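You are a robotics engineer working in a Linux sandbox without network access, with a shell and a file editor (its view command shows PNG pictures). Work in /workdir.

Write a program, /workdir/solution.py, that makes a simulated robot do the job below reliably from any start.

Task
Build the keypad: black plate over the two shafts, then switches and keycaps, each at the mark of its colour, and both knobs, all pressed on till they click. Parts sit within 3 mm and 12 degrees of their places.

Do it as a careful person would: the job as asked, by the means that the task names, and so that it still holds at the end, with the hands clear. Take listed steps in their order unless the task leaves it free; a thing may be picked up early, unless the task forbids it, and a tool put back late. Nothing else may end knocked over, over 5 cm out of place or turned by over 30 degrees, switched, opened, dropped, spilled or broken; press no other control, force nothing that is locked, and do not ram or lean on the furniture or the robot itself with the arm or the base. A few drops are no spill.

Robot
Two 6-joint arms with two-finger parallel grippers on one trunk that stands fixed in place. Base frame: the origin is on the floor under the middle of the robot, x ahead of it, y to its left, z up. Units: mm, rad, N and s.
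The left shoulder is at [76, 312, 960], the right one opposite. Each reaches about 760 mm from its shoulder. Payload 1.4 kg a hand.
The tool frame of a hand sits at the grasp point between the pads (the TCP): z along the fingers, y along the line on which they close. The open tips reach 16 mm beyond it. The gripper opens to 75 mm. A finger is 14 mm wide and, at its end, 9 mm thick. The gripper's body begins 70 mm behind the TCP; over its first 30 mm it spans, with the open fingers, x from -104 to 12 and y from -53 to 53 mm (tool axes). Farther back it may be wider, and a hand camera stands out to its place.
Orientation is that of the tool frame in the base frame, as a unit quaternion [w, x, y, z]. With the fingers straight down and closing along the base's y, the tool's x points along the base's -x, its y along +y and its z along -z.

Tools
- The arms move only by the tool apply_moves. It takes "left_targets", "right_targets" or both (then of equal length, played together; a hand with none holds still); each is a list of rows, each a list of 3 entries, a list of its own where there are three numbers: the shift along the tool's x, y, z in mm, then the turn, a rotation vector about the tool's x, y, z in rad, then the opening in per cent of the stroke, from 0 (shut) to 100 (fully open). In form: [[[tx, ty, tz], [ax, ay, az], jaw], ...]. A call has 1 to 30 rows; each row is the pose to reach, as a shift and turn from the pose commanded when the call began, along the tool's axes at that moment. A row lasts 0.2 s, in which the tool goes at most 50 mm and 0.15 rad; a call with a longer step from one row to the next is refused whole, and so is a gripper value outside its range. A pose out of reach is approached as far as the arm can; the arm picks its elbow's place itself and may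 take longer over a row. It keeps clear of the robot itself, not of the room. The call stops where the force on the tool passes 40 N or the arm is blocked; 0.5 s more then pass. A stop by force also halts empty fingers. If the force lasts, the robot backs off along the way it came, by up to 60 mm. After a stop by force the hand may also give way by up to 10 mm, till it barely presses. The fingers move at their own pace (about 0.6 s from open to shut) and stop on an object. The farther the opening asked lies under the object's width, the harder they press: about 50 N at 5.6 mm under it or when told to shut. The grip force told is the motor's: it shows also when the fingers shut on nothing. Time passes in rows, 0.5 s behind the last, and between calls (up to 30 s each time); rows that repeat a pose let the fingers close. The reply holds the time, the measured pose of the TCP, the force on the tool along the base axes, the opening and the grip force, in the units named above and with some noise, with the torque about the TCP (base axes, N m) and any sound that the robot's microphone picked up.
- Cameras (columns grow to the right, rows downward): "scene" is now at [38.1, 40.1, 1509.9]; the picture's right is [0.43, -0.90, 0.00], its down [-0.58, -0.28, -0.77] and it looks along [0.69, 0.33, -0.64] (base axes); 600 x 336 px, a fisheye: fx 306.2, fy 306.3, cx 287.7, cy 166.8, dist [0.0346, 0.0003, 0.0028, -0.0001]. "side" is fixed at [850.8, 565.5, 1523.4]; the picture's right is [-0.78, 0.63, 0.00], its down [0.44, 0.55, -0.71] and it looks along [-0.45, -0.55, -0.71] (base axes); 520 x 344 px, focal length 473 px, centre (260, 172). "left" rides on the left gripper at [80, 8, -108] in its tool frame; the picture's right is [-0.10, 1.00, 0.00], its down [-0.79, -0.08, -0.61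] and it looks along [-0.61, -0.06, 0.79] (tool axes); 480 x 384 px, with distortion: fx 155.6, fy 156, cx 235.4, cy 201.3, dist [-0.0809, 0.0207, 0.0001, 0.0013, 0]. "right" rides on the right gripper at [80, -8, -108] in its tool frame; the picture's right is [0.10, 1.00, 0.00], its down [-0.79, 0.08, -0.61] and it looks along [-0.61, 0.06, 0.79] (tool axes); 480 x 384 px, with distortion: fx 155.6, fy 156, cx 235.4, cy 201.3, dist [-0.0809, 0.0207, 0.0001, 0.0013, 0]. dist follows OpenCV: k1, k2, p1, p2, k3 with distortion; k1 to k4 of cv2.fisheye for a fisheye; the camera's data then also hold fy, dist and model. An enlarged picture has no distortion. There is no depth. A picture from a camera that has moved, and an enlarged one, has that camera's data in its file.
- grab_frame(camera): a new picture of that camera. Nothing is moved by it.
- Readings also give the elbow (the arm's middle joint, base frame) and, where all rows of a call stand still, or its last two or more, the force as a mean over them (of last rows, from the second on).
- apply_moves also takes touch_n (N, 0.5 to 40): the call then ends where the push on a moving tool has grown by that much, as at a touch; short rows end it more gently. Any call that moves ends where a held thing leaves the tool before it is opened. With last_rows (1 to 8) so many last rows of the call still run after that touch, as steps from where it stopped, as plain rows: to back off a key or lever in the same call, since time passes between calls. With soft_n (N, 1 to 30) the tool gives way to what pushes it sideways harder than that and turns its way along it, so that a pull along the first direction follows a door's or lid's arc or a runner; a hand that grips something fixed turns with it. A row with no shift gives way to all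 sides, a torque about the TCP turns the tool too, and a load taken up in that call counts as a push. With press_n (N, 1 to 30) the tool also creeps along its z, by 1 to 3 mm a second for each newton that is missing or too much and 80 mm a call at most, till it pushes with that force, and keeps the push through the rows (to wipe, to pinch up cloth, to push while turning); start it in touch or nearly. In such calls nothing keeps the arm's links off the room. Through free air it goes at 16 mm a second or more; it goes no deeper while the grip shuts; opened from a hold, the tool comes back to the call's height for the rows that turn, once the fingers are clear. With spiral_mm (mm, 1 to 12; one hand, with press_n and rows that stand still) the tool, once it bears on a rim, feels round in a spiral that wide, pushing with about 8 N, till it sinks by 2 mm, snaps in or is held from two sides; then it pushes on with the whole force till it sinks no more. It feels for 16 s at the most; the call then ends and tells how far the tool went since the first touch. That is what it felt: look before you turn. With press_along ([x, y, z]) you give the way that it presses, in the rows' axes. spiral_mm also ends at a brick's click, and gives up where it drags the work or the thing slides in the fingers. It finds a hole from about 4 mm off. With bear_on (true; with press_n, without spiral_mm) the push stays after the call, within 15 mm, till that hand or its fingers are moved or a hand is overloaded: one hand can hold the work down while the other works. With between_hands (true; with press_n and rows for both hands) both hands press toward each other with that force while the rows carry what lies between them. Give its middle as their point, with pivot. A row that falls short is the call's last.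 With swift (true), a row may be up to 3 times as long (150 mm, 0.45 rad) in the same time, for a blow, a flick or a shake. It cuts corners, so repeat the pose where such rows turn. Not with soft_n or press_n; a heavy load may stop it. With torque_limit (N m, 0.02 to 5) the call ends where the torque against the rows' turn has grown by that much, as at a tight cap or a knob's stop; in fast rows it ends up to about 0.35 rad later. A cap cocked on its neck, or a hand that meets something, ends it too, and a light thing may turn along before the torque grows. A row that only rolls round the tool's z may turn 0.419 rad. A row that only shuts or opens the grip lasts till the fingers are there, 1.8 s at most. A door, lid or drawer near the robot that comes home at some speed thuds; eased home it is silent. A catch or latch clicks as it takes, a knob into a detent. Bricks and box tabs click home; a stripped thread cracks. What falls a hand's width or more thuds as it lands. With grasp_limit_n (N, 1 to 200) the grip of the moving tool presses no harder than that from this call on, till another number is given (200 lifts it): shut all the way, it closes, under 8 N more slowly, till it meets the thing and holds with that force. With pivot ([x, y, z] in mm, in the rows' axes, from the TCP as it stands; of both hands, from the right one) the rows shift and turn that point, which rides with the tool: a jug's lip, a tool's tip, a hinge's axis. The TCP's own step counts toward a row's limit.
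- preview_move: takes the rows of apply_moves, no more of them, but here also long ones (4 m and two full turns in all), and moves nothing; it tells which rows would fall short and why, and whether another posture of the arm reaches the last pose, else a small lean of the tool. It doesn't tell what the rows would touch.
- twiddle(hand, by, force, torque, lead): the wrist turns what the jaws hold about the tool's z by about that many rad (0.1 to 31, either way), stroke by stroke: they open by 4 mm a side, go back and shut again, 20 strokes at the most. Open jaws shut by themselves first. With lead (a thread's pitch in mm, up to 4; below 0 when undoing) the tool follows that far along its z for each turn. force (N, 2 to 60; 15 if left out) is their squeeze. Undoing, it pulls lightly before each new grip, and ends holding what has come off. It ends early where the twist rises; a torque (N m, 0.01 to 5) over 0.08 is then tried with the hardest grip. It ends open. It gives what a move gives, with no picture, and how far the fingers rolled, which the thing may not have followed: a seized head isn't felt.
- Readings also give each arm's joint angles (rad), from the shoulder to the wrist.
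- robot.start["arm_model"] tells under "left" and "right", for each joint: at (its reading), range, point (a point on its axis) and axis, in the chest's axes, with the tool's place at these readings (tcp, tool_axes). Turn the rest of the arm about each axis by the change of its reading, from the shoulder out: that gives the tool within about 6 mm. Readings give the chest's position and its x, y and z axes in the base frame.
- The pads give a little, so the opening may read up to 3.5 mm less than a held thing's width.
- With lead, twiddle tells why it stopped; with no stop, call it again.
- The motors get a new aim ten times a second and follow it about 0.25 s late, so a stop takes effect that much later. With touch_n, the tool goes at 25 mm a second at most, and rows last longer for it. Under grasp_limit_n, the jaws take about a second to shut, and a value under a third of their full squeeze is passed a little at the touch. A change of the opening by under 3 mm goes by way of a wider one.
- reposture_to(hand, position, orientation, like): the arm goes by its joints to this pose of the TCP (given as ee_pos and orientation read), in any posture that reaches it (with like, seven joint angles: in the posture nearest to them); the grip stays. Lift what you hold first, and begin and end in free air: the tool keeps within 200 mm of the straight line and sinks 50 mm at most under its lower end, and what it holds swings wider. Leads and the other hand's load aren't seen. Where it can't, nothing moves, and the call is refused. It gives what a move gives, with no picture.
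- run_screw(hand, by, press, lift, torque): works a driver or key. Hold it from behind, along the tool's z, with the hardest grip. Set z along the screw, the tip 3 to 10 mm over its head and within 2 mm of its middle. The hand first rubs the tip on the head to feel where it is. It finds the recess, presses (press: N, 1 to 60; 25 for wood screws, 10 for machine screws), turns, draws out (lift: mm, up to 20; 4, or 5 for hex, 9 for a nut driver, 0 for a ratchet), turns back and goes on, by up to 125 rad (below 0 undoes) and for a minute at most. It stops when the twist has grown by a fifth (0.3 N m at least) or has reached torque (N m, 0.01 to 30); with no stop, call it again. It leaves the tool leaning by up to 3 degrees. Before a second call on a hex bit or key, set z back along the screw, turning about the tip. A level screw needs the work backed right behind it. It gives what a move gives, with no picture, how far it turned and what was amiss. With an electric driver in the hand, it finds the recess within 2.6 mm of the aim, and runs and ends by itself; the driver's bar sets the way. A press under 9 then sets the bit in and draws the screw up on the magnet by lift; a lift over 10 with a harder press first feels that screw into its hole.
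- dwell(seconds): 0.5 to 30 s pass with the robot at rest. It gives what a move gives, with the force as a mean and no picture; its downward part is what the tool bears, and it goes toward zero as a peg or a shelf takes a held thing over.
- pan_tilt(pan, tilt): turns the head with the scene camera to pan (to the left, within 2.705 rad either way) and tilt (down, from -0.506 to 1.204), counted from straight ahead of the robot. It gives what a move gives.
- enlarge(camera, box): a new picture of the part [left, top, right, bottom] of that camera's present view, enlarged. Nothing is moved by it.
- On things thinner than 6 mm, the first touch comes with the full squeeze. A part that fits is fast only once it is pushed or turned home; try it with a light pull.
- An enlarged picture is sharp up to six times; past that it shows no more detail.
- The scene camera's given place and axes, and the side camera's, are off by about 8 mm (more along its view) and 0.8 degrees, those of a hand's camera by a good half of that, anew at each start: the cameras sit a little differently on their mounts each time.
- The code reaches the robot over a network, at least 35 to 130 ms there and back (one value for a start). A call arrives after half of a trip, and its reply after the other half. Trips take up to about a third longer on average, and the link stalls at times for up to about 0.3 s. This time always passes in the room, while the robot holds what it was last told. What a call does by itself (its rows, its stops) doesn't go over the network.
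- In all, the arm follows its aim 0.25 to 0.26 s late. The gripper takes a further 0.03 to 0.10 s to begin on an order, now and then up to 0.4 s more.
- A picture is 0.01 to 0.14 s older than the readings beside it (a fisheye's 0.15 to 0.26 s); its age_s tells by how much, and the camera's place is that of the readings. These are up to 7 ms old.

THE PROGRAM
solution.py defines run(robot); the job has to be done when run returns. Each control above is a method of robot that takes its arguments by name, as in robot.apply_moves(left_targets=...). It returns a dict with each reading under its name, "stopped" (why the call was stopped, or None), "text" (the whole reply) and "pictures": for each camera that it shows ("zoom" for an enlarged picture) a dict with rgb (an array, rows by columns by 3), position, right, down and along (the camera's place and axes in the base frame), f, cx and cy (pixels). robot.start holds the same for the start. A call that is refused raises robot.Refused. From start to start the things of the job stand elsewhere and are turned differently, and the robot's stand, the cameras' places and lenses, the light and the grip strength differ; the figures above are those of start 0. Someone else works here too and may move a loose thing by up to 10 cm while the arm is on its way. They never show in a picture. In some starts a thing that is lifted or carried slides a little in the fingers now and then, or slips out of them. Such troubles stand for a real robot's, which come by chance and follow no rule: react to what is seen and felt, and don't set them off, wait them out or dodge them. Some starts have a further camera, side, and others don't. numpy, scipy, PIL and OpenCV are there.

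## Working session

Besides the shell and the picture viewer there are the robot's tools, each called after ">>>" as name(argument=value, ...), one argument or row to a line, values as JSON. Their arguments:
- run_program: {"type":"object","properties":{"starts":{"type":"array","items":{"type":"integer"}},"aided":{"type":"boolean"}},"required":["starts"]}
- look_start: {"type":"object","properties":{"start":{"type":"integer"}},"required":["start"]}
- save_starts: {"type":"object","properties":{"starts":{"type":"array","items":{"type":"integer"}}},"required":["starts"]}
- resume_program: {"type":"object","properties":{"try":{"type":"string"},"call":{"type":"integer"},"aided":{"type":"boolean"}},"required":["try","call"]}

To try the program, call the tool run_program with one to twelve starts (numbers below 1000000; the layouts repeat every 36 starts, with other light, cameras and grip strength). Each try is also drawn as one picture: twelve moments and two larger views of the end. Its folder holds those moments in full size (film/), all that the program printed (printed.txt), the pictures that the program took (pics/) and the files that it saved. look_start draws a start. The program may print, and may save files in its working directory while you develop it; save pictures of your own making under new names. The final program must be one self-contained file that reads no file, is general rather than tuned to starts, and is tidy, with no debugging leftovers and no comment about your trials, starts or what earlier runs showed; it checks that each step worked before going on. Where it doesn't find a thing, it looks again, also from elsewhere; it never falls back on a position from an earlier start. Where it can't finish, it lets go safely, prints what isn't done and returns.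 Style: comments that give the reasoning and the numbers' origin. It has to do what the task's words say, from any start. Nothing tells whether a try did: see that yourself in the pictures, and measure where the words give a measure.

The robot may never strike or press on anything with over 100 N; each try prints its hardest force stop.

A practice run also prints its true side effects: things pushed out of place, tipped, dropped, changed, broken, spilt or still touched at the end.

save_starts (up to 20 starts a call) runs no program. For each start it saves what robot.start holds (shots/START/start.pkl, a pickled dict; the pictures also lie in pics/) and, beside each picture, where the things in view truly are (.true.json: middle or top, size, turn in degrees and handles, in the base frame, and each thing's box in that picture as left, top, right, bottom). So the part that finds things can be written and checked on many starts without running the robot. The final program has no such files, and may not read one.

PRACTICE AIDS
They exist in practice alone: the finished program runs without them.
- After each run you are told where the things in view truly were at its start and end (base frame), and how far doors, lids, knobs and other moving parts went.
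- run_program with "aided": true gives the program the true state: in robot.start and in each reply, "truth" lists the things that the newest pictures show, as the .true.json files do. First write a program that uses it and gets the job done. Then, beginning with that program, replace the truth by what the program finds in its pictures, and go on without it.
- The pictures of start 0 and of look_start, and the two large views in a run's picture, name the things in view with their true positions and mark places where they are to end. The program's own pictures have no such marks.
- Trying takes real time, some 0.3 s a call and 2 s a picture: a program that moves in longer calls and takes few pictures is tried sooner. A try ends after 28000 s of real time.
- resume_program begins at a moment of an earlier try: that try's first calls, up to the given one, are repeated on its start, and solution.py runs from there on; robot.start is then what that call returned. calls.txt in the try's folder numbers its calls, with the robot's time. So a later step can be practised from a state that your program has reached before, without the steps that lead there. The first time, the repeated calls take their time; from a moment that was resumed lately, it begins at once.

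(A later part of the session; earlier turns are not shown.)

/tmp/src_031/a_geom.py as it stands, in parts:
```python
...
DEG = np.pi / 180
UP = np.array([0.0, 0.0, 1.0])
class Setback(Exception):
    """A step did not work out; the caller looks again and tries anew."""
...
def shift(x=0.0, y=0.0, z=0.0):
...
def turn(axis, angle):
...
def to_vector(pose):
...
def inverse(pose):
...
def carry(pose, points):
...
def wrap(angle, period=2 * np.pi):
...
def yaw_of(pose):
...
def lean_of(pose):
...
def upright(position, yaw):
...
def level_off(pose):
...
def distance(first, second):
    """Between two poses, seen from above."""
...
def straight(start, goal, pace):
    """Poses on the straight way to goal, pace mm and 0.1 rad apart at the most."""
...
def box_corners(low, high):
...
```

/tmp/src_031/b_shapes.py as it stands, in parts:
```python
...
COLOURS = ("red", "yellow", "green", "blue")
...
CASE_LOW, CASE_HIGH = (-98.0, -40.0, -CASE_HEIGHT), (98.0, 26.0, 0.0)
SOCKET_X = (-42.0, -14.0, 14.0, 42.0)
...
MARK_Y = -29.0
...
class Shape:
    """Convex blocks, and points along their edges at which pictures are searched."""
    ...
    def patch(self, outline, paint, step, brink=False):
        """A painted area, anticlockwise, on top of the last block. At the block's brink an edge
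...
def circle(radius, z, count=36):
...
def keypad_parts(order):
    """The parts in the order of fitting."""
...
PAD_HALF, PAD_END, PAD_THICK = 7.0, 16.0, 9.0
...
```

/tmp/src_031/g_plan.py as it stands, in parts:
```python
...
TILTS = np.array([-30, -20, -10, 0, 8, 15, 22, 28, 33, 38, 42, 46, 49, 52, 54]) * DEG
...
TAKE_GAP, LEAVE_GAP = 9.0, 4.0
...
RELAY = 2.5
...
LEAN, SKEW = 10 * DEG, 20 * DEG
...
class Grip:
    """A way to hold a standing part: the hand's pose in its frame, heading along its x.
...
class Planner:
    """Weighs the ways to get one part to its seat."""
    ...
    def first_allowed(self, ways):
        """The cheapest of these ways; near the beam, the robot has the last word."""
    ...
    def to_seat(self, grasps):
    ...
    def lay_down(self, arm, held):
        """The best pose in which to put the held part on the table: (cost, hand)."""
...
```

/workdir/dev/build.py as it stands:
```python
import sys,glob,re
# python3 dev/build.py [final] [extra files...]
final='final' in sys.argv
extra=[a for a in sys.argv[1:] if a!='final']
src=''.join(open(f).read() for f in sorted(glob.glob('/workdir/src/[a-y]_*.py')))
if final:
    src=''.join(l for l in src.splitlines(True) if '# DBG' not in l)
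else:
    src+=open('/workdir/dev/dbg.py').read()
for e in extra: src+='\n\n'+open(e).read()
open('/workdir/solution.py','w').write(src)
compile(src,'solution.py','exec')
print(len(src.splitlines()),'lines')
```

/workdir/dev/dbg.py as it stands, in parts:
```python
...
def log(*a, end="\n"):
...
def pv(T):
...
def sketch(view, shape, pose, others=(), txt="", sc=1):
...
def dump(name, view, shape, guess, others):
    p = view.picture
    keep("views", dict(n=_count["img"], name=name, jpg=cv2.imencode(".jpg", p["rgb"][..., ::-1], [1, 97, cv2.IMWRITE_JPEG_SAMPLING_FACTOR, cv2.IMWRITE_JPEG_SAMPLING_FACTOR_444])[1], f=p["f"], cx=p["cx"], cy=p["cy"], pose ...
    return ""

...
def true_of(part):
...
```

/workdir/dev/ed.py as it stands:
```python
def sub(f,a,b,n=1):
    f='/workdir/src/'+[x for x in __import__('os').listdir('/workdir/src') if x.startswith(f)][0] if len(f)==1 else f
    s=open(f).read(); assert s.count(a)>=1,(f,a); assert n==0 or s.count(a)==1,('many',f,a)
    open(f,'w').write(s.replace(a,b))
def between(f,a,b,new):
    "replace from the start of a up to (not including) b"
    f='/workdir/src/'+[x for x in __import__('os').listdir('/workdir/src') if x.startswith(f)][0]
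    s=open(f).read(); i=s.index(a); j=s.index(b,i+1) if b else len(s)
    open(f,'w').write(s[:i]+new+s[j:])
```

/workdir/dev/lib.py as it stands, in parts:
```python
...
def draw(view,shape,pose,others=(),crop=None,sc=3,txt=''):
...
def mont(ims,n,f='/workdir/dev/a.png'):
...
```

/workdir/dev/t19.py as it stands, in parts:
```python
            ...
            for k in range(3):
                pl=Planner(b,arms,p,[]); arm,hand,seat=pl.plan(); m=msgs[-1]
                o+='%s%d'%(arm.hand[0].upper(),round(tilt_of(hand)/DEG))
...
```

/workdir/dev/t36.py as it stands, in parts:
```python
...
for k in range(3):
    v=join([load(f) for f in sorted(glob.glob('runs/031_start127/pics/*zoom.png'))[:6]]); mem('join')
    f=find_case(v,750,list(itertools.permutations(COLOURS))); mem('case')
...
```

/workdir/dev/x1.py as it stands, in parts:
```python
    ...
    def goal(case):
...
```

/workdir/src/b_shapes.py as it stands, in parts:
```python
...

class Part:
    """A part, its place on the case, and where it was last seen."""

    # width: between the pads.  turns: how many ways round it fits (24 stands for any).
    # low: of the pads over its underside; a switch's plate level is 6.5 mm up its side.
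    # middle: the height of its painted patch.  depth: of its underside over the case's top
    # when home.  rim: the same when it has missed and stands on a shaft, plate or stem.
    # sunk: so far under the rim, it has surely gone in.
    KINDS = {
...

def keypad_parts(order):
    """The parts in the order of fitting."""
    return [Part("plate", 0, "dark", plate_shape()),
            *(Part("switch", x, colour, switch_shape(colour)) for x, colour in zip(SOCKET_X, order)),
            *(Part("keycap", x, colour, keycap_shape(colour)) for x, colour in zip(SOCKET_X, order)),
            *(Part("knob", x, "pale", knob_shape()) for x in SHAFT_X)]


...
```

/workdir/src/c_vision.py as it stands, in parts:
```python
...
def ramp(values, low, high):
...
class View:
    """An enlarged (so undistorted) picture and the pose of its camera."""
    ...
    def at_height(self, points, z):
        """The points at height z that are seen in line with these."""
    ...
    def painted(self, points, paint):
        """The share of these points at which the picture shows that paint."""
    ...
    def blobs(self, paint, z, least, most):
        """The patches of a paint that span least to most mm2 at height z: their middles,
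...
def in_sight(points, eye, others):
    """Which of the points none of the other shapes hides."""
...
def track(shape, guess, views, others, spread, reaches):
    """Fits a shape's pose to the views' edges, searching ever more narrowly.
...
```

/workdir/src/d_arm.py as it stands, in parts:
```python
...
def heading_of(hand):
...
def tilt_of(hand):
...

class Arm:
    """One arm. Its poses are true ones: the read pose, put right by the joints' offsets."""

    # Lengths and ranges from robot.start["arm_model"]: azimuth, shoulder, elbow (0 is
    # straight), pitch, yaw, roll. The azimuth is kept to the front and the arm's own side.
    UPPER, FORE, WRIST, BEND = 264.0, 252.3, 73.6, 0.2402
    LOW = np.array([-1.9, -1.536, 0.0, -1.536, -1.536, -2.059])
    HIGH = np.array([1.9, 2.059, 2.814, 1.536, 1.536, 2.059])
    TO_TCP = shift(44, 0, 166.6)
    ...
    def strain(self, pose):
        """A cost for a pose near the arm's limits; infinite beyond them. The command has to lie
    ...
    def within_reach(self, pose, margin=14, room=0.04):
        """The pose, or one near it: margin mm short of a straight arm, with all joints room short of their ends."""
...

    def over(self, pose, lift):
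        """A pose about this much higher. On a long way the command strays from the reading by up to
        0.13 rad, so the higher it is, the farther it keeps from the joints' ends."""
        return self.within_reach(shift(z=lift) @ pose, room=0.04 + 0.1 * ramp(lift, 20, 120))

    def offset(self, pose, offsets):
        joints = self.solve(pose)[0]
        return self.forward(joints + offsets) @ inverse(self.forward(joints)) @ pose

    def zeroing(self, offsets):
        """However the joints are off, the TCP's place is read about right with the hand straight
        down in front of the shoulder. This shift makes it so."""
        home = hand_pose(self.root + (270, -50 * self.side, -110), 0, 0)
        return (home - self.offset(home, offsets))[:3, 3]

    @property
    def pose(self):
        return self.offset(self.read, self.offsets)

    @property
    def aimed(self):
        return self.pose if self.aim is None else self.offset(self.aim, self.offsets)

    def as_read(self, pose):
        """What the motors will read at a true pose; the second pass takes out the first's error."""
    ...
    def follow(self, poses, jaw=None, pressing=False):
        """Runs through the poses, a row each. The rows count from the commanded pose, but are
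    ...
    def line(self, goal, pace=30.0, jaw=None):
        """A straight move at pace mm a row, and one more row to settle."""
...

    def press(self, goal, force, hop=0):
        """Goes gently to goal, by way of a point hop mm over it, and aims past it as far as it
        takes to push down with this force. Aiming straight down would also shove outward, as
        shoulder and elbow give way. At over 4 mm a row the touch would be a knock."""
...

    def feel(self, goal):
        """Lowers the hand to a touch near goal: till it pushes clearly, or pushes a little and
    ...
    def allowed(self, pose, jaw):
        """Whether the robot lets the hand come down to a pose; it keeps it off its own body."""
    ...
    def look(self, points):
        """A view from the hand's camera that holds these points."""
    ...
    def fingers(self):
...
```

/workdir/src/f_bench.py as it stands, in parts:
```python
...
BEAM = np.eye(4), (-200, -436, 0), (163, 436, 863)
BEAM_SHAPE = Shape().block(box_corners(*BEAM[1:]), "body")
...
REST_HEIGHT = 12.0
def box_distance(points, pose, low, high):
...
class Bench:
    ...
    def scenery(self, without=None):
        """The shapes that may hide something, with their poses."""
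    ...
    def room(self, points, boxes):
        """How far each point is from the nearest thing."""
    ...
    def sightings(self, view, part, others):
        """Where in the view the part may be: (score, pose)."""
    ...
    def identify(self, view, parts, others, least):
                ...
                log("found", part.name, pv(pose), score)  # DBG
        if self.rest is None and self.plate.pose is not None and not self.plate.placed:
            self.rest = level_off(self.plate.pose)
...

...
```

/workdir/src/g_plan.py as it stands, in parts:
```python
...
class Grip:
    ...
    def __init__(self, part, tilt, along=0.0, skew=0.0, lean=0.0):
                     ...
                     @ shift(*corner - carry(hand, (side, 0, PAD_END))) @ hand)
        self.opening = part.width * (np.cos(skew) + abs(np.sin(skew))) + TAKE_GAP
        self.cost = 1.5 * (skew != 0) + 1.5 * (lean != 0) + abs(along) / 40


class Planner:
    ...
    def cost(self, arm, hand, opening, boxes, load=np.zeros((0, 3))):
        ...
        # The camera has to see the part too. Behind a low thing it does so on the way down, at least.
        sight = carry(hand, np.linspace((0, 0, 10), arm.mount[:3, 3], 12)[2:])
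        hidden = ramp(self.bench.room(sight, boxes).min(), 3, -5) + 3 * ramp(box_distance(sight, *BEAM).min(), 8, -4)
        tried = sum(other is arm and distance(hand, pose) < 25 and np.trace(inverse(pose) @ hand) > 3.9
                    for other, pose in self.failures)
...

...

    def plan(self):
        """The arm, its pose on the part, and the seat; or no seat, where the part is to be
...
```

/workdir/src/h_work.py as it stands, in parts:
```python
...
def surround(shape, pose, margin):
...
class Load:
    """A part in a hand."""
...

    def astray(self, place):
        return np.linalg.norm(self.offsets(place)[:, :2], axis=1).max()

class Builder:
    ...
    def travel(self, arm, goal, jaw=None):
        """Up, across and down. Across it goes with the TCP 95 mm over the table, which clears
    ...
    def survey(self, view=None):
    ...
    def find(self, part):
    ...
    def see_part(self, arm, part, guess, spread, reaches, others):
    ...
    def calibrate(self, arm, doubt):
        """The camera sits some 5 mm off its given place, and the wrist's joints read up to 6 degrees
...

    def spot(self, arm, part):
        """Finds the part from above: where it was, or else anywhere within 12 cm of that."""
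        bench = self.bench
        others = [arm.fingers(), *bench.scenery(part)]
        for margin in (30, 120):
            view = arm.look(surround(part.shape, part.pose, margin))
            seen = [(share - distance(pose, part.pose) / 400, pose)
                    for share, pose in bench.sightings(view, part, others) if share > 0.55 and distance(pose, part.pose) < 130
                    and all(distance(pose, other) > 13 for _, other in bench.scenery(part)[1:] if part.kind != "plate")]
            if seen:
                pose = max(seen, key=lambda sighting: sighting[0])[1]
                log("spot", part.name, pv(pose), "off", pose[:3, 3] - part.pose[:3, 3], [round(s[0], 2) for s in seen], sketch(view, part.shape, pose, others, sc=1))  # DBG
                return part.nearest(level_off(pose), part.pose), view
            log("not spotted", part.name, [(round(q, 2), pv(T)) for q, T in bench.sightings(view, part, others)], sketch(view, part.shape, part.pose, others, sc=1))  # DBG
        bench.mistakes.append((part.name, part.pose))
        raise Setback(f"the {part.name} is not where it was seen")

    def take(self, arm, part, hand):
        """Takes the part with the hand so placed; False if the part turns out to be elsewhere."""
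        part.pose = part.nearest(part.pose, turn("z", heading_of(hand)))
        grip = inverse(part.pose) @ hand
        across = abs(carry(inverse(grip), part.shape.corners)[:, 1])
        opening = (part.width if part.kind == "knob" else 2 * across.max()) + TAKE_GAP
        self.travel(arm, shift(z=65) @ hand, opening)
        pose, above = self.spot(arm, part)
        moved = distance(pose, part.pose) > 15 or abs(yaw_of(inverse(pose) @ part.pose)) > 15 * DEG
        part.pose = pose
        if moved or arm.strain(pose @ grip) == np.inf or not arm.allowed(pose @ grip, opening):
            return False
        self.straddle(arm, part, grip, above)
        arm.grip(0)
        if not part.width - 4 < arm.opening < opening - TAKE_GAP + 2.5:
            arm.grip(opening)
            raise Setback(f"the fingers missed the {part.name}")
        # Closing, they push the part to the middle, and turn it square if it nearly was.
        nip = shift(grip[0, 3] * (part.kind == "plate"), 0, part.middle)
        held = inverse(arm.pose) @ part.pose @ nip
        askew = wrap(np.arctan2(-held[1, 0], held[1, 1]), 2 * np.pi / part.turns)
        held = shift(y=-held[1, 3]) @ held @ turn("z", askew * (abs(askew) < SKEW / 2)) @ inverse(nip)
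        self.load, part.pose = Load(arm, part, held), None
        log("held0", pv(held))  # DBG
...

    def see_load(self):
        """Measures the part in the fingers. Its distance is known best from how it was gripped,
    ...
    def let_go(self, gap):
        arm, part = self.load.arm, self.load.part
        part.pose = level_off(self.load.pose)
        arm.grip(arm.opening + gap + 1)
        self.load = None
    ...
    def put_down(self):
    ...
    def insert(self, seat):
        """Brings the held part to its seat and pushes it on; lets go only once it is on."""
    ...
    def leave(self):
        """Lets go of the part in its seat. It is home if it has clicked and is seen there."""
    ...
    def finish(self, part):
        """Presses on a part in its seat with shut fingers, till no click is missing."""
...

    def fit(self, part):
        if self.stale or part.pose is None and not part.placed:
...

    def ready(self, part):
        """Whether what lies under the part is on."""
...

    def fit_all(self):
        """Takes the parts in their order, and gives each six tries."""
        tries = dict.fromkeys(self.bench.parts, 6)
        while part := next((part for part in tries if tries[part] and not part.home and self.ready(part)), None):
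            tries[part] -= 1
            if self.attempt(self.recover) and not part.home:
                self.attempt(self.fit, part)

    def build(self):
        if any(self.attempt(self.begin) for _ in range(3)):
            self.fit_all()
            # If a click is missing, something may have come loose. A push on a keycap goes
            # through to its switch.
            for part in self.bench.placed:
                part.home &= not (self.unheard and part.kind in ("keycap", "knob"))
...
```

View /workdir/dev/a.png

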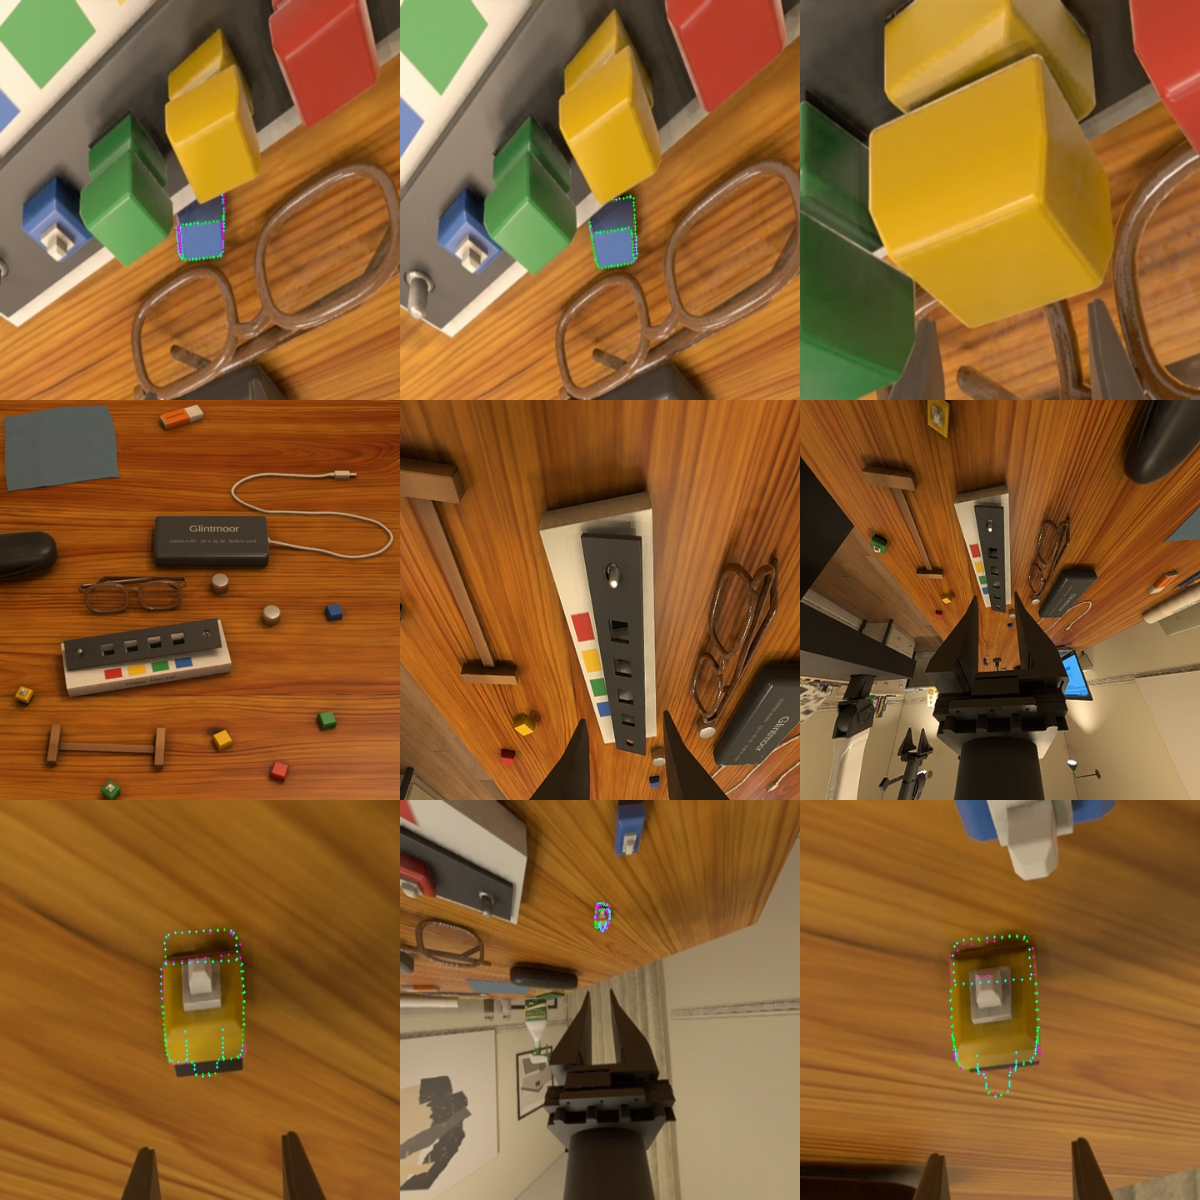

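```bash
cd /workdir && grep -n "level_off\|\.turns\|\.middle\|\.low\b\|within_reach\|sightings\|recognise" src/*.py | cut -c1-190
```

```text
src/a_geom.py:85:def level_off(pose):
src/b_shapes.py:144:        self.width, self.turns, self.low, self.middle, depth, rim, self.sunk = self.KINDS[kind]
src/b_shapes.py:153:        return [pose @ turn("z", 2 * np.pi * k / self.turns) for k in range(self.turns)]
src/d_arm.py:124:    def within_reach(self, pose, margin=14, room=0.04):
src/d_arm.py:135:        return self.within_reach(shift(z=lift) @ pose, room=0.04 + 0.1 * ramp(lift, 20, 120))
src/d_arm.py:204:            top = self.within_reach(shift(z=hop) @ goal, 4)
src/d_arm.py:236:                poses.append(self.within_reach(pose, 4))
src/d_arm.py:248:        top = self.within_reach(shift(z=max(0, self.root[2] - pose[2, 3])) @ pose)
src/e_survey.py:59:def recognise(view, part, blob, level, others, play=3.0):
src/e_survey.py:62:    point = view.at_height(blob[:3, 3], level + part.middle) - part.middle * UP
src/e_survey.py:64:    yaws = yaw_of(blob) + np.array([0, 30, 60] if part.turns == 4 else [0]) * DEG
src/e_survey.py:71:        share *= 0.4 + 0.6 * view.painted(carry(pose, circle(2, part.middle, 8)), "pale")
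src/e_survey.py:77:    return view.blobs(part.paint, level + part.middle, least, most)
src/f_bench.py:24:        self.case, self.order = level_off(case), order
src/f_bench.py:86:    def sightings(self, view, part, others):
src/f_bench.py:90:        taken += [carry(self.case @ other.seat, (0, 0, other.middle)) for other in self.placed]
src/f_bench.py:97:            local = carry(inverse(self.case), view.at_height(blob[:3, 3], self.case[2, 3] + part.middle))
src/f_bench.py:104:            pose, share = recognise(view, part, blob, level, others, play)
src/f_bench.py:112:        seen = {part.name: self.sightings(view, part, others) for part in parts}
src/f_bench.py:121:            self.rest = level_off(self.plate.pose)
src/g_plan.py:35:        corner = np.array([-side * ramp(abs(tilt), 45 * DEG, 0), 0, part.low])
src/g_plan.py:158:            if part.turns == 4:
src/h_work.py:41:        sight = (self.pose @ shift(z=self.part.middle) - self.arm.pose @ self.arm.mount)[:3, 3]
src/h_work.py:76:        start, goal = arm.pose, arm.within_reach(goal)
src/h_work.py:171:        shape, guess = case_shape(bench.order), level_off(bench.case)
src/h_work.py:184:                guess = level_off(found[0])
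src/h_work.py:200:        bench, known = self.bench, level_off(self.bench.case)
src/h_work.py:246:                    for share, pose in bench.sightings(view, part, others) if share > 0.55 and distance(pose, part.pose) < 130
src/h_work.py:251:                return part.nearest(level_off(pose), part.pose), view
src/h_work.py:252:            log("not spotted", part.name, [(round(q, 2), pv(T)) for q, T in bench.sightings(view, part, others)], sketch(view, part.shape, part.pose, others, sc=1))  # DBG
src/h_work.py:274:        nip = shift(grip[0, 3] * (part.kind == "plate"), 0, part.middle)
src/h_work.py:276:        askew = wrap(np.arctan2(-held[1, 0], held[1, 1]), 2 * np.pi / part.turns)
src/h_work.py:288:            point = above.at_height(carry(spotted, (0, 0, part.middle)), level + part.middle)
src/h_work.py:289:            return upright(point - part.middle * UP, yaw_of(spotted))
src/h_work.py:300:                    part.pose = part.nearest(level_off(pose), part.pose)
src/h_work.py:312:            arm.line(arm.within_reach(shift(z=height) @ part.pose @ grip, 4), 10)
src/h_work.py:316:            arm.line(arm.within_reach(shift(z=4 - part.low) @ part.pose @ grip, 4), 5)
src/h_work.py:317:            touch = arm.feel(shift(z=-part.low) @ part.pose @ grip)
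src/h_work.py:327:                arm.line(arm.within_reach(shift(z=10) @ part.pose @ grip, 4), 5)
src/h_work.py:329:                arm.line(arm.within_reach(part.pose @ grip, 4), 5)
src/h_work.py:362:        part.pose = level_off(self.load.pose)
src/h_work.py:365:        arm.line(arm.within_reach(shift(z=35) @ arm.pose), 10)
src/h_work.py:530:        relative = inverse(level_off(bench.case)) @ hand
src/h_work.py:541:            hand = shift(z=max(high - 1, 0)) @ level_off(bench.case) @ relative
src/h_work.py:546:            arm.line(arm.within_reach(shift(z=30) @ hand), 10)
```

```bash
cd /workdir && python3 - <<'E'
exec(open('dev/ed.py').read())
# ---- shapes
sub('b','''    @property
    def edges(self):''','''    def moved(self, pose):
        shape, axes = Shape(self.glossy), pose[:3, :3]
        shape.blocks = [planes @ inverse(pose) for planes in self.blocks]
        shape.paints, shape.corners = self.paints, carry(pose, self.corners)
        shape.samples = [(carry(pose, point), axes @ along, axes @ first, axes @ second, paint, block)
                         for point, along, first, second, paint, block in self.samples]
        return shape

    @property
    def edges(self):''')
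between('b','class Part:','def keypad_parts','''class Lie:
    """A way for a part to lie on the table: upright, or tipped over by an angle with its top
    toward x. The frame stays level, on the table under the part's middle."""

    def __init__(self, shape, angle, turns, low, middle):
        corners = carry(turn("y", angle), shape.corners)
        self.tip = np.eye(4)
        if angle:
            self.tip = shift(-corners[:, 0].min() - np.ptp(corners[:, 0]) / 2, 0, -corners[:, 2].min()) @ turn("y", angle)
        self.shape, self.angle, self.turns, self.low, self.middle = shape.moved(self.tip), angle, turns, low, middle


class Part:
    """A part, its place on the case, and where and how it was last seen to lie."""

    # width: between the pads.  turns: how many ways round it looks the same (24 stands for any).
    # low: of the pads over its underside; a switch's plate level is 6.5 mm up its side.
    # middle: the height of its painted patch.  depth: of its underside over the case's top
    # when home.  rim: the same when it has missed and stands on a shaft, plate or stem.
    # sunk: so far under the rim, it has surely gone in.  tips: the other faces it can rest on.
    KINDS = {
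        # kind:   width, turns, low, middle, depth, rim, sunk, tips
        "plate":  (36.0, 2, 0.0, 3.7, 0.0, 16.0, 8.0, ()),
        "switch": (15.5, 4, 8.0, 11.0, -2.5, 4.0, 3.2, (86,)),
        "keycap": (18.0, 4, 1.0, 5.4, 14.5, 18.75, 2.1, (90, 111, 180)),
        "knob":   (22.0, 24, 4.0, 16.0, 5.0, 16.0, 3.0, (90, 180)),
    }

    def __init__(self, kind, x, paint, shape):
        self.kind, self.paint = kind, paint
        self.name = f"{paint} {kind}" if paint in COLOURS else kind
        self.width, turns, low, middle, depth, rim, self.sunk, tips = self.KINDS[kind]
        self.seat, self.entry = shift(x, 0, depth), rim - depth
        self.top = shape.corners[:, 2].max()
        self.lies = [Lie(shape, 0, turns, low, middle)]
        self.lies += [Lie(shape, tip * DEG, *((turns, 2, middle) if tip == 180 else (1, 2, self.width / 2))) for tip in tips]
        self.pose, self.lie = None, self.lies[0]
        # Whether it was let go in its seat, whether it is known to be fast there, and whether it
        # has been through a setback, so that it may have toppled or lie aslant on something.
        self.placed = self.home = self.upset = False

    @property
    def shape(self):
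        return self.lie.shape

    @property
    def sway(self):
        """How far from level its lie may be."""
        return 0.15 if self.upset and self.kind == "plate" else 0.01

    def settled(self, pose):
        return pose if self.sway > 0.1 and lean_of(pose) > 3 * DEG else level_off(pose)

    def turned(self, pose):
        """The poses in which the part looks and fits the same."""
        return [pose @ turn("z", 2 * np.pi * k / self.lie.turns) for k in range(self.lie.turns)]

    def nearest(self, pose, other):
        """Of those poses, the one that is turned most like the other."""
        if self.lie.turns == 24:
            return pose @ turn("z", yaw_of(inverse(pose) @ other))
        return max(self.turned(pose), key=lambda option: np.trace(inverse(option) @ other))


''')
# ---- survey
between('e','def recognise(',None,'''def fit_lie(view, part, lie, starts, others, play):
    """Fits one lie of the part from the best of these starting poses: (share, pose)."""
    spread = (part.sway, part.sway, 0.3, 6, 6, play)
    reaches = (8, 5, 3) if part.kind == "plate" else (3, 2)
    pose, _ = max((track(lie.shape, start, [view], others, spread, reaches) for start in starts), key=lambda fit: fit[1])
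    pose, share = track(lie.shape, pose, [view], others, spread, (1.5, 1, 0.6))
    if part.kind == "knob" and not lie.angle:
        # A ring has the same rim, but not the same middle.
        share *= 0.4 + 0.6 * view.painted(carry(pose, circle(2, lie.middle, 8)), "pale")
    return share, pose


def recognise(view, part, blob, level, others, play):
    """Fits a part that lies about level high to a patch of its paint. Gives the share of the
    outline that bears the best pose out, that pose, and the lie. Upright has the benefit of the doubt."""
    best = (-1, None, None)
    for lie in part.lies if part.upset else part.lies[:1]:
        point = view.at_height(blob[:3, 3], level + lie.middle) - lie.middle * UP
        yaws = range(0, 360 // lie.turns, 30) if part.kind != "plate" else [0]
        share, pose = fit_lie(view, part, lie, [upright(point, yaw_of(blob) + yaw * DEG) for yaw in yaws], others, play)
        best = max(best, (share - 0.1 * bool(lie.angle), pose, lie), key=lambda fit: fit[0])
        if best[0] > 0.85:
            break
    return best


def patches_of(view, part, level):
    least, most = (3000, 9000) if part.kind == "plate" else (90, 750)
    return view.blobs(part.paint, level + part.lie.middle, least, most)
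''')
# ---- bench
between('f','    def sightings(','        if self.rest is None and','''    def sightings(self, view, part, others, near=None):
        """Where in the view the part may be: (score, pose, lie). With near, only within 13 cm of that."""
        # The marks, the parts already fitted and the green board in the sockets have the same paints.
        taken = [carry(self.case, (x, MARK_Y, 0)) for x, colour in zip(SOCKET_X, self.order) if colour == part.paint]
        taken += [carry(self.case @ other.seat, (0, 0, other.lie.middle)) for other in self.placed]
        taken += [carry(self.case, (x, 0, 0)) for x in SOCKET_X if part.paint == "green"]
        found = []
        for blob in patches_of(view, part, self.level):
            if distance(blob, self.case) > 550 or near is not None and distance(blob, near) > 180 or any(
                    np.linalg.norm(view.at_height(blob[:3, 3], point[2]) - point) < 7 for point in taken):
                continue
            local = carry(inverse(self.case), view.at_height(blob[:3, 3], self.case[2, 3] + part.lie.middle))
            if (local[:2] > CASE_LOW[:2]).all() and (local[:2] < CASE_HIGH[:2]).all():
                level, play = self.case[2, 3] + (8 if part.kind == "plate" else 2), 5
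            elif part.kind == "plate":
                level, play = self.level + REST_HEIGHT / 2, 8
            else:
                level, play = self.level, 3
            share, pose, lie = recognise(view, part, blob, level, others, play)
            # The parts are laid out round the case; a look-alike far off is less likely one.
            if near is None or distance(pose, near) < 130:
                found.append((share - 0.5 * ramp(distance(pose, self.case), 350, 550), pose, lie))
        return found

    def identify(self, view, parts, others, least):
        """Gives each of these parts the best place that no other part has. A place counts less
        for each time that the hand did not find the part there."""
        claims = [(score - 0.15 * sum(name == part.name and distance(pose, place) < 20 for name, place in self.mistakes),
                   part, pose, lie) for part in parts for score, pose, lie in self.sightings(view, part, others)]
        for score, part, pose, lie in sorted(claims, key=lambda claim: -claim[0]):
            if score > least and part.pose is None and all(
                    other.placed or other.pose is None or distance(other.pose, pose) > 13 for other in self.parts):
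                part.pose, part.lie = part.settled(pose), lie
                log("found", part.name, pv(pose), score, lie.angle / DEG)  # DBG
''')
# ---- plan
sub('g','''ramp(abs(tilt), 45 * DEG, 0), 0, part.low])''','''ramp(abs(tilt), 45 * DEG, 0), 0, part.lie.low])''')
sub('g','''        self.opening = part.width * (np.cos(skew) + abs(np.sin(skew))) + TAKE_GAP
        self.cost = 1.5 * (skew != 0) + 1.5 * (lean != 0) + abs(along) / 40
''','''        self.opening = part.width * (abs(np.cos(skew)) + abs(np.sin(skew))) + TAKE_GAP
        self.cost = 1.5 * (abs(skew) == SKEW) + 1.5 * (lean != 0) + abs(along) / 40


def excess_tilt(hand):
    """By how much a hand would have to lean too far to have a part upright; hand is in the part's frame."""
    return tilt_of(hand) - np.clip(tilt_of(hand), TILTS[0], TILTS[-2])
''')
between('g','    def plan(self):',None,'''    def righting(self):
        """The grasp for a toppled part. Leaning from one end of its range to the other, the hand
        turns it by up to 82 degrees; from 25 degrees short of upright, it rights itself."""
        part, ways = self.part, []
        grips = [Grip(part, tilt, skew=skew) for tilt in TILTS for skew in (0, np.pi)]
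        for cost, arm, grip, hand in self.grasps(part.pose, grips):
            short = abs(excess_tilt(inverse(part.lie.tip) @ grip.pose)) - (part.lie.angle - 82 * DEG)
            if short < 21 * DEG:
                ways.append((cost + (short / (12 * DEG)) ** 2, arm, grip, hand))
        return self.first_allowed(ways)

    def plan(self):
        """The cost, the arm, its pose on the part, and the seat; or no seat, where the part is to be
        put down elsewhere first."""
        part = self.part
        if part.lie.angle:
            cost, arm, _, hand = self.righting()
            if cost < np.inf:
                log("plan righting", part.name, part.lie.angle / DEG, arm.hand, tilt_of(hand) / DEG, cost)  # DBG
                return cost, arm, hand, None
            raise Setback(f"no hand can set the {part.name} upright")
        grasps = self.grasps(part.pose, self.grips)
        cost, arm, grip, hand = self.first_allowed(self.to_seat(grasps))
        # The plate has no better place to lie than its rest.
        if cost > RELAY and part.kind != "plate":
            if part.lie.turns == 4:
                grasps += self.grasps(part.pose, [Grip(part, tilt, skew=skew) for tilt in TILTS for skew in (-SKEW, SKEW)])
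            first, helper, _, grasp = self.first_allowed(grasps)
            if cost > first + RELAY and cost > first + RELAY + self.lay_down(helper, inverse(grasp) @ part.pose)[0]:
                log("plan relay", part.name, helper.hand, tilt_of(grasp) / DEG, first, "direct", cost)  # DBG
                return first, helper, grasp, None
        if cost == np.inf:
            raise Setback(f"no hand can bring the {part.name} to its seat")
        seat_cost, seat = self.best_seat(arm, grip)
        log("plan", part.name, arm.hand, tilt_of(hand) / DEG, cost, "seat", seat_cost, pv(seat), grip.pose[0, 3], grip.cost)  # DBG
        return cost - seat_cost, arm, hand, seat
''')
sub('g','''        """The cost, the arm, its pose on the part, and the seat; or no seat, where the part is to be
        put down elsewhere first."""''','''        """The cost of the grasp, the arm, its pose on the part, and the seat; or no seat, where the
        part is to be put down elsewhere first."""''')
sub('g','''        sight = carry(hand, np.linspace((0, 0, 10), arm.mount[:3, 3], 12)[2:])
        hidden = ramp(self.bench.room(sight, boxes).min(), 3, -5) + 3 * ramp(box_distance(sight, *BEAM).min(), 8, -4)
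''','''        near, far = (np.linspace(carry(hand, (0, 0, 10)), carry(pose, arm.mount[:3, 3]), 12)[2:]
                     for pose in (hand, backed_off(hand, 65)))
        hidden = ramp(self.bench.room(near, boxes).min(), 3, -5) + 6 * ramp(box_distance(far, *BEAM).min(), 8, -8)
''')
# ---- arm
sub('d','''class Arm:''','''def backed_off(hand, height):
    """The hand so much higher. From under the beam's edge it backs out along its fingers."""
    rooms = [box_distance(carry(hand, (0, 0, PAD_END)) + 90 * way, *BEAM) for way in (UP, hand[:3, 2] / hand[2, 2])]
    return shift(*height * (hand[:3, 2] / hand[2, 2] if rooms[0] < min(25, rooms[1]) else UP)) @ hand


class Arm:''')
between('d','    def over(self','    def offset(','''    def over(self, pose, lift):
        """A pose about this much higher. On a long way the command strays from the reading by up to
        0.13 rad, so the higher it is, the farther it keeps from the joints' ends."""
        high = ramp(lift, 25, 120)
        return self.within_reach(backed_off(pose, lift), 4 + 10 * ramp(lift, 25, 35), 0.04 + 0.1 * high)

''')
sub('d','''    def press(self, goal, force, hop=0):''','''    def hop(self, goal):
        """A small correction, by way of a point over goal. Turning back, the joints have up to
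        10 mm of slack, and only a hand that comes down afresh lands as it did before."""
        top = self.over(goal, 15)
        self.follow([*straight(self.aimed, top, 8), top, *straight(top, goal, 4), goal])

    def press(self, goal, force, hop=0):''')
sub('d','top = self.within_reach(shift(z=hop) @ goal, 4)','top = self.within_reach(shift(z=hop) @ goal, 4)')
sub('d','top = self.within_reach(shift(z=max(0, self.root[2] - pose[2, 3])) @ pose)','top = self.over(pose, max(0, self.root[2] - pose[2, 3]))')
# ---- work
sub('h','self.pose @ shift(z=self.part.middle)','self.pose @ shift(z=self.part.lie.middle)')
sub('h','''    def astray(self, place):''','''    def right(self):
        """Takes the part to stand as nearly upright as the hand can lean for, on whatever is lowest then."""
        part = self.part
        held, part.lie = self.held @ part.lie.tip, part.lies[0]
        points = np.vstack([carry(held, part.shape.corners), box_corners((-PAD_HALF, 0, 0), (PAD_HALF, 0, PAD_END))])
        held = turn("y", -excess_tilt(inverse(held))) @ held
        local = carry(inverse(held), points)
        self.held = held @ shift(*local[:-8, :2].mean(0), local[:, 2].min())

    def astray(self, place):''')
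between('h','    def spot(self','    def see_load','''    def spot(self, arm, part):
        """Finds the part from above, where it was or anywhere within 13 cm of that: (pose, lie, view)."""
        bench = self.bench
        others = [arm.fingers(), *bench.scenery(part)]
        for margin in (30, 120):
            view = arm.look(surround(part.shape, part.pose, margin))
            seen = bench.sightings(view, part, others, part.pose)
            if part.kind == "plate":
                # Its patch may run into a finger's, so it is also sought by its edges alone.
                starts = [part.pose @ shift(z=z) for z in (-8, 0, 8)]
                seen.append((*fit_lie(view, part, part.lie, starts, others, 8), part.lie))
            else:
                seen = [fit for fit in seen if all(distance(fit[1], other) > 13 for _, other in bench.scenery(part)[1:])]
            if good := [fit for fit in seen if fit[0] > 0.55]:
                _, pose, lie = max(good, key=lambda fit: fit[0] - distance(fit[1], part.pose) / 400)
                log("spot", part.name, pv(pose), "off", pose[:3, 3] - part.pose[:3, 3], [round(float(s[0]), 2) for s in seen], lie.angle / DEG, sketch(view, lie.shape, pose, others, sc=1), dump("spot " + part.name, view, lie.shape, pose, others), true_of(part))  # DBG
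                return part.settled(pose), lie, view
            log("not spotted", part.name, [(round(float(q), 2), pv(T), l.angle / DEG) for q, T, l in seen], sketch(view, part.shape, part.pose, others, sc=1), dump("spot " + part.name, view, part.shape, part.pose, others), true_of(part))  # DBG
        bench.mistakes.append((part.name, part.pose))
        raise Setback(f"the {part.name} is not where it was seen")

    def take(self, arm, part, hand):
        """Takes the part with the hand so placed; False if the part turns out to lie otherwise."""
        part.pose = part.nearest(part.pose, turn("z", heading_of(hand)))
        grip = inverse(part.pose) @ hand
        across = abs(carry(inverse(grip), part.shape.corners)[:, 1])
        opening = (part.width if part.kind == "knob" else 2 * across.max()) + TAKE_GAP
        self.travel(arm, backed_off(hand, 65), opening)
        before, lay = part.pose, part.lie
        pose, part.lie, above = self.spot(arm, part)
        pose = part.pose = part.nearest(pose, before)
        if (part.lie is not lay or distance(pose, before) > 15 or abs(yaw_of(inverse(pose) @ before)) > 15 * DEG
                or arm.strain(pose @ grip) == np.inf or not arm.allowed(pose @ grip, opening)):
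            return False
        self.straddle(arm, part, grip, above)
        arm.grip(0)
        if not part.width - 4 < arm.opening < opening - TAKE_GAP + 2.5:
            arm.grip(opening)
            raise Setback(f"the fingers missed the {part.name}")
        # Closing, they push the part to the middle, and turn it square if it nearly was.
        nip = shift(grip[0, 3] * (part.kind == "plate"), 0, part.lie.middle)
        held = inverse(arm.pose) @ part.pose @ nip
        askew = wrap(np.arctan2(-held[1, 0], held[1, 1]), 2 * np.pi / max(part.lie.turns, 2))
        held = shift(y=-held[1, 3]) @ held @ turn("z", askew * (abs(askew) < SKEW / 2)) @ inverse(nip)
        self.load, part.pose = Load(arm, part, held), None
        log("held0", pv(held))  # DBG
        return True

    def straddle(self, arm, part, grip, above):
        """Lowers the open fingers round the part, in stages with a look after each: the arm misses
        its aim by a few per cent of a move."""
        spotted, low, middle = part.pose, part.lie.low, part.lie.middle

        def standing_on(level):
            point = above.at_height(carry(spotted, (0, 0, middle)), level + middle)
            return upright(point - middle * UP, yaw_of(spotted))

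        def error(guess, spread):
            others, eye = self.bench.scenery(part), (arm.pose @ arm.mount)[:3, 3]
            # Behind the case it may be hidden; then the last sight of it has to do.
            if in_sight(carry(part.pose, part.shape.corners), eye, others).mean() > 0.35:
                sway = min(part.sway, 0.05)
                pose, share, _ = self.see_part(arm, part, guess, (sway, sway, 0.1, *spread), (5, 3, 1.5, 0.6), others)
                plain = in_sight(surround(part.shape, part.pose, 2), eye, others).mean() > 0.7
                if plain and share < 0.3:
                    raise Setback(f"the {part.name} was lost from sight")
                if plain or share > 0.65 and distance(pose, part.pose) < 4:
                    part.pose = part.nearest(part.settled(pose), part.pose)
            log("  take error", (inverse(upright(arm.pose[:3, 3], yaw_of(arm.pose))) @ part.pose @ grip)[:3, 3])  # DBG
            return (inverse(upright(arm.pose[:3, 3], yaw_of(arm.pose))) @ part.pose @ grip)[:3, 3]

        # Keycaps and knobs mirror the wood, so that their size tells their distance to 4 mm only.
        # The fingertips feel for the table, on which the line of sight then places them.
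        by_touch = part.kind in ("keycap", "knob")
        guess, spread = spotted, (3, 3, 3)
        if spotted[2, 3] < self.bench.level + (10 if by_touch else -8):
            part.pose = guess = standing_on(self.bench.level)
            spread = (3, 3, 1)
        for height in (22, 15, 15):
            arm.line(arm.over(part.pose @ grip, height), 10)
            if abs(error(guess, spread)[1]) < 2.5:
                break
        if by_touch:
            arm.line(arm.over(part.pose @ grip, 4 - low), 5)
            touch = arm.feel(shift(z=-low) @ part.pose @ grip)
            level = carry(touch, [(PAD_HALF, 0, PAD_END), (-PAD_HALF, 0, PAD_END)])[:, 2].min()
            log("  felt", level, "seen", spotted[2, 3], "bench", self.bench.level)  # DBG
            part.pose = guess = standing_on(level)
            spread = (1.5, 1.5, 0.2)
        # A switch must be held clear of the plate that it sinks into; a knob is high enough for more.
        bounds = np.array([1.8, 2.0, 2.5 if part.lie.angle else {"keycap": 1.5, "knob": 2.5}.get(part.kind, 1.0)])
        for attempt in range(7):
            if attempt:
                arm.hop(arm.over(part.pose @ grip, 0))
            elif not by_touch or low > 2:
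                arm.line(arm.over(part.pose @ grip, 0), 5)
            if (abs(error(guess, spread)) < bounds * min(1 + 0.25 * attempt, 2)).all():
                return
        raise Setback(f"the fingers do not get round the {part.name}")

''')
sub('h','''        arm.line(arm.within_reach(shift(z=35) @ arm.pose), 10)''','''        arm.line(arm.over(arm.pose, 35), 10)''')
sub('h','''            arm.line(arm.within_reach(shift(z=30) @ hand), 10)''','''            arm.line(arm.over(hand, 30), 10)''')
sub('h','''        arm, part = self.load.arm, self.load.part
        cost, hand = Planner''','''        arm, part = self.load.arm, self.load.part
        self.load.right()
        cost, hand = Planner''')
between('h','    def fit(self, part):','    def ready(','''    def fit(self, part, limit):
        """Gets a part home, unless the grasp would cost more than limit."""
        if self.stale or part.pose is None and not part.placed:
            self.survey()
        if part.placed:
            return self.finish(part)
        self.find(part)
        for _ in range(10):
            cost, arm, hand, seat = Planner(self.bench, self.arms, part, self.failures).plan()
            if cost > limit:
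                return None
            if not arm.calibrated:
                self.calibrate(arm, 5)
            elif self.take(arm, part, hand):
                if seat is not None:
                    return self.insert(seat)
                self.put_down()
        raise Setback(f"the {part.name} does not come within reach")

    def recover(self):
        """Empties a hand that a setback has left holding something."""
        load = self.load
        if not load:
            return
        if load.lost:
            # Lost over its seat, it may well have dropped in; that is looked at first.
            seat = self.bench.case @ load.part.seat
            load.part.placed = distance(load.pose, seat) < 6 and not load.part.lie.angle
            self.load = None
        elif load.clicked:
            self.leave()
        else:
            self.survey()
            self.put_down()

''')
between('h','    def fit_all(self):','    def build(self):','''    def fit_all(self):
        """Takes the kinds of part in their order, and gives each part seven tries. One that is hard
        to get at waits for the others of its kind, since they may be what stands in its way."""
        tries = dict.fromkeys(self.bench.parts, 0)
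        while waiting := [part for part in tries if tries[part] < 7 and not part.home and self.ready(part)]:
            fellows = [part for part in waiting if part.kind == waiting[0].kind]
            part = min(fellows, key=lambda part: (not part.placed, tries[part]))
            tries[part] += 1
            limit = 4 if tries[part] == 1 and len(fellows) > 1 else np.inf
            if not self.attempt(self.fit, part, limit):
                part.upset = True
                any(self.attempt(self.recover) for _ in range(2))

''')
E
sed -i 's/shape=shape.made, guess=guess, others=\[(s.made, T) for s, T in others\]/shape=getattr(shape, "made", None), guess=guess, others=[(getattr(s, "made", None), T) for s, T in others]/' dev/dbg.py
cat >> dev/dbg.py <<'E'
_lie_init = Lie.__init__
def _linit(self, shape, angle, *a):
    _lie_init(self, shape, angle, *a); self.shape.made = shape.made if not angle else ("lie", (shape.made, angle))
Lie.__init__ = _linit
E
grep -n "part\.middle\|part\.low\|part\.turns" src/*.py; python3 dev/build.py; sed -i 's/arm,hand,seat=pl.plan()/_,arm,hand,seat=pl.plan()/' dev/t19.py
```

```text
2010 lines
```

```bash
cd /workdir && python3 - <<'E'
exec(open('dev/ed.py').read())
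sub('h','''                any(self.attempt(self.recover) for _ in range(2))

''','''                self.attempt(self.recover)

''')
sub('h','''        if self.stale or part.pose is None and not part.placed:
            self.survey()
''','''        self.recover()
        if self.stale or part.pose is None and not part.placed:
            self.survey()
''')
E
cat dev/t34.py | head -30
cat > dev/vw.py <<'E'
exec(open('/workdir/dev/lib.py').read())
def log(*a,**k): pass
def pv(T):
    v = to_vector(T); return f"{v[3:]} {v[:3] / DEG}"
def made(m):
    if m is None: return None
    if m[0]=='beam_shape': return BEAM_SHAPE
    if m[0]=='lie': return Lie(made(m[1][0]),m[1][1],1,0,0).shape
    return globals()[m[0]](*m[1])
def views(run):
    f=open(f'/workdir/runs/{run}/views.pkl','rb')
    while True:
        try: d=pickle.load(f)
        except EOFError: return
        yield d
def view_of(d):
    return View(dict(rgb=cv2.imdecode(d['jpg'],1)[...,::-1].copy(),f=d['f'],cx=d['cx'],cy=d['cy']),d['pose'],d.get('gains',1.)),[(made(m),T) for m,T in d['others'] if m]
E
cat > dev/t37.py <<'E'
exec(open('/workdir/dev/vw.py').read())
import time
part=keypad_parts(COLOURS)[2]; part.upset=True; ims=[]
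for d in views('031_start127'):
    if d['n']>=52 and d['name']=='yellow switch':
        v,o=view_of(d); t0=time.time()
        for b in patches_of(v,part,760):
            if distance(b,d['guess'])<40:
                r=[]
                for lie in part.lies:
                    point = v.at_height(b[:3, 3], 760 + lie.middle) - lie.middle * UP
                    r.append(fit_lie(v,part,lie,[upright(point, yaw_of(b) + yaw * DEG) for yaw in range(0,360//lie.turns,30)],o,3))
                q,T,lie=recognise(v,part,b,760,o,3)
                T2,q2=track(lie.shape,T,[v],o,(.1,.2,.1,2,2,2),(2,1,.6))
                print(d['n'],[round(x[0],2) for x in r],pv(T),lie.angle/DEG,'free',round(q2,2),to_vector(inverse(T)@T2)[:3]/DEG,'%.1fs'%(time.time()-t0))
                ims.append(cv2.resize(draw(v,lie.shape,T,o,sc=1),(400,400)))
mont(ims[-6:],3)
E
python3 dev/t37.py
```

```text
exec(open('/workdir/dev/rp.py').read())
import re,glob
for run in sorted(glob.glob('runs/02[1-39]*'))+sorted(glob.glob('runs/019*')):
    Ls=open(run+'/log.txt').read().split('\n'); ns=[]
    for i,l in enumerate(Ls):
        if 'lost from sight' in l:
            for k in (1,4):
                m=re.search(r'^part .* (\d+) $',Ls[i-k])
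                if m: ns.append(int(m[1]))
    for d in replay(run[5:],lambda d:d['n'] in ns):
        v,S,G,O=d['view'],d['S'],d['guess'],d['O']
        base=track(S,G,[v],O,(.01,.01,.1,3,3,3),(5,3,1.5,.6))
        fits=[track(S,G@shift(x,y,z),[v],O,(.01,.01,.1,3,3,3),(3,1.5,.6)) for x in(-5,0,5) for y in(-5,0,5) for z in(-4,0,4)]
        b=max(fits,key=lambda f:f[1])
        print(run,d['n'],d['name'],'vis %.2f %.2f'%(in_sight(carry(G,S.corners),v.eye,O[1:]).mean(),in_sight(surround(S,G,3),v.eye,O[1:]).mean()),'base',(base[0]-G)[:3,3],'%.2f'%base[1],'best',(b[0]-G)[:3,3],'%.2f'%b[1])
53 [np.float64(0.96), np.float64(0.47)] [722.59  77.64 759.63] [  0.61  -0.32 164.27] 0.0 free 0.96 [-0.11 -0.16  0.06] 1.2s
56 [np.float64(0.89), np.float64(0.35)] [722.53  74.09 759.44] [ -0.69   0.   164.24] 0.0 free 0.89 [-0.13  0.13  0.09] 1.2s
63 [np.float64(0.51), np.float64(0.9)] [639.25 115.04 760.29] [ -3.32  -0.61 178.55] 86.0 free 0.93 [-0.24  1.24  0.21] 1.7s
64 [np.float64(0.38), np.float64(0.56)] [661.33 112.08 752.01] [ 0.96  0.79 14.49] 86.0 free 0.66 [ 3.16  6.32 -1.69] 1.6s
65 [np.float64(0.29), np.float64(0.56)] [669.48 110.07 750.67] [-0.66  0.64 22.45] 86.0 free 0.61 [ 1.5   5.02 -0.16] 1.6s
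69 [np.float64(0.47), np.float64(0.89)] [639.74 115.66 759.01] [ -3.62  -0.7  178.63] 86.0 free 0.92 [-0.08  1.39  0.3 ] 1.4s
71 [np.float64(0.36), np.float64(0.68)] [638.9  114.54 762.61] [ 0.26  0.08 -7.18] 86.0 free 0.65 [-0.23  0.91  0.15] 1.4s
75 [np.float64(0.4), np.float64(0.86)] [640.67 114.85 759.58] [ -1.83  -0.77 178.23] 86.0 free 0.81 [ 0.39  2.82 -0.37] 1.3s
```

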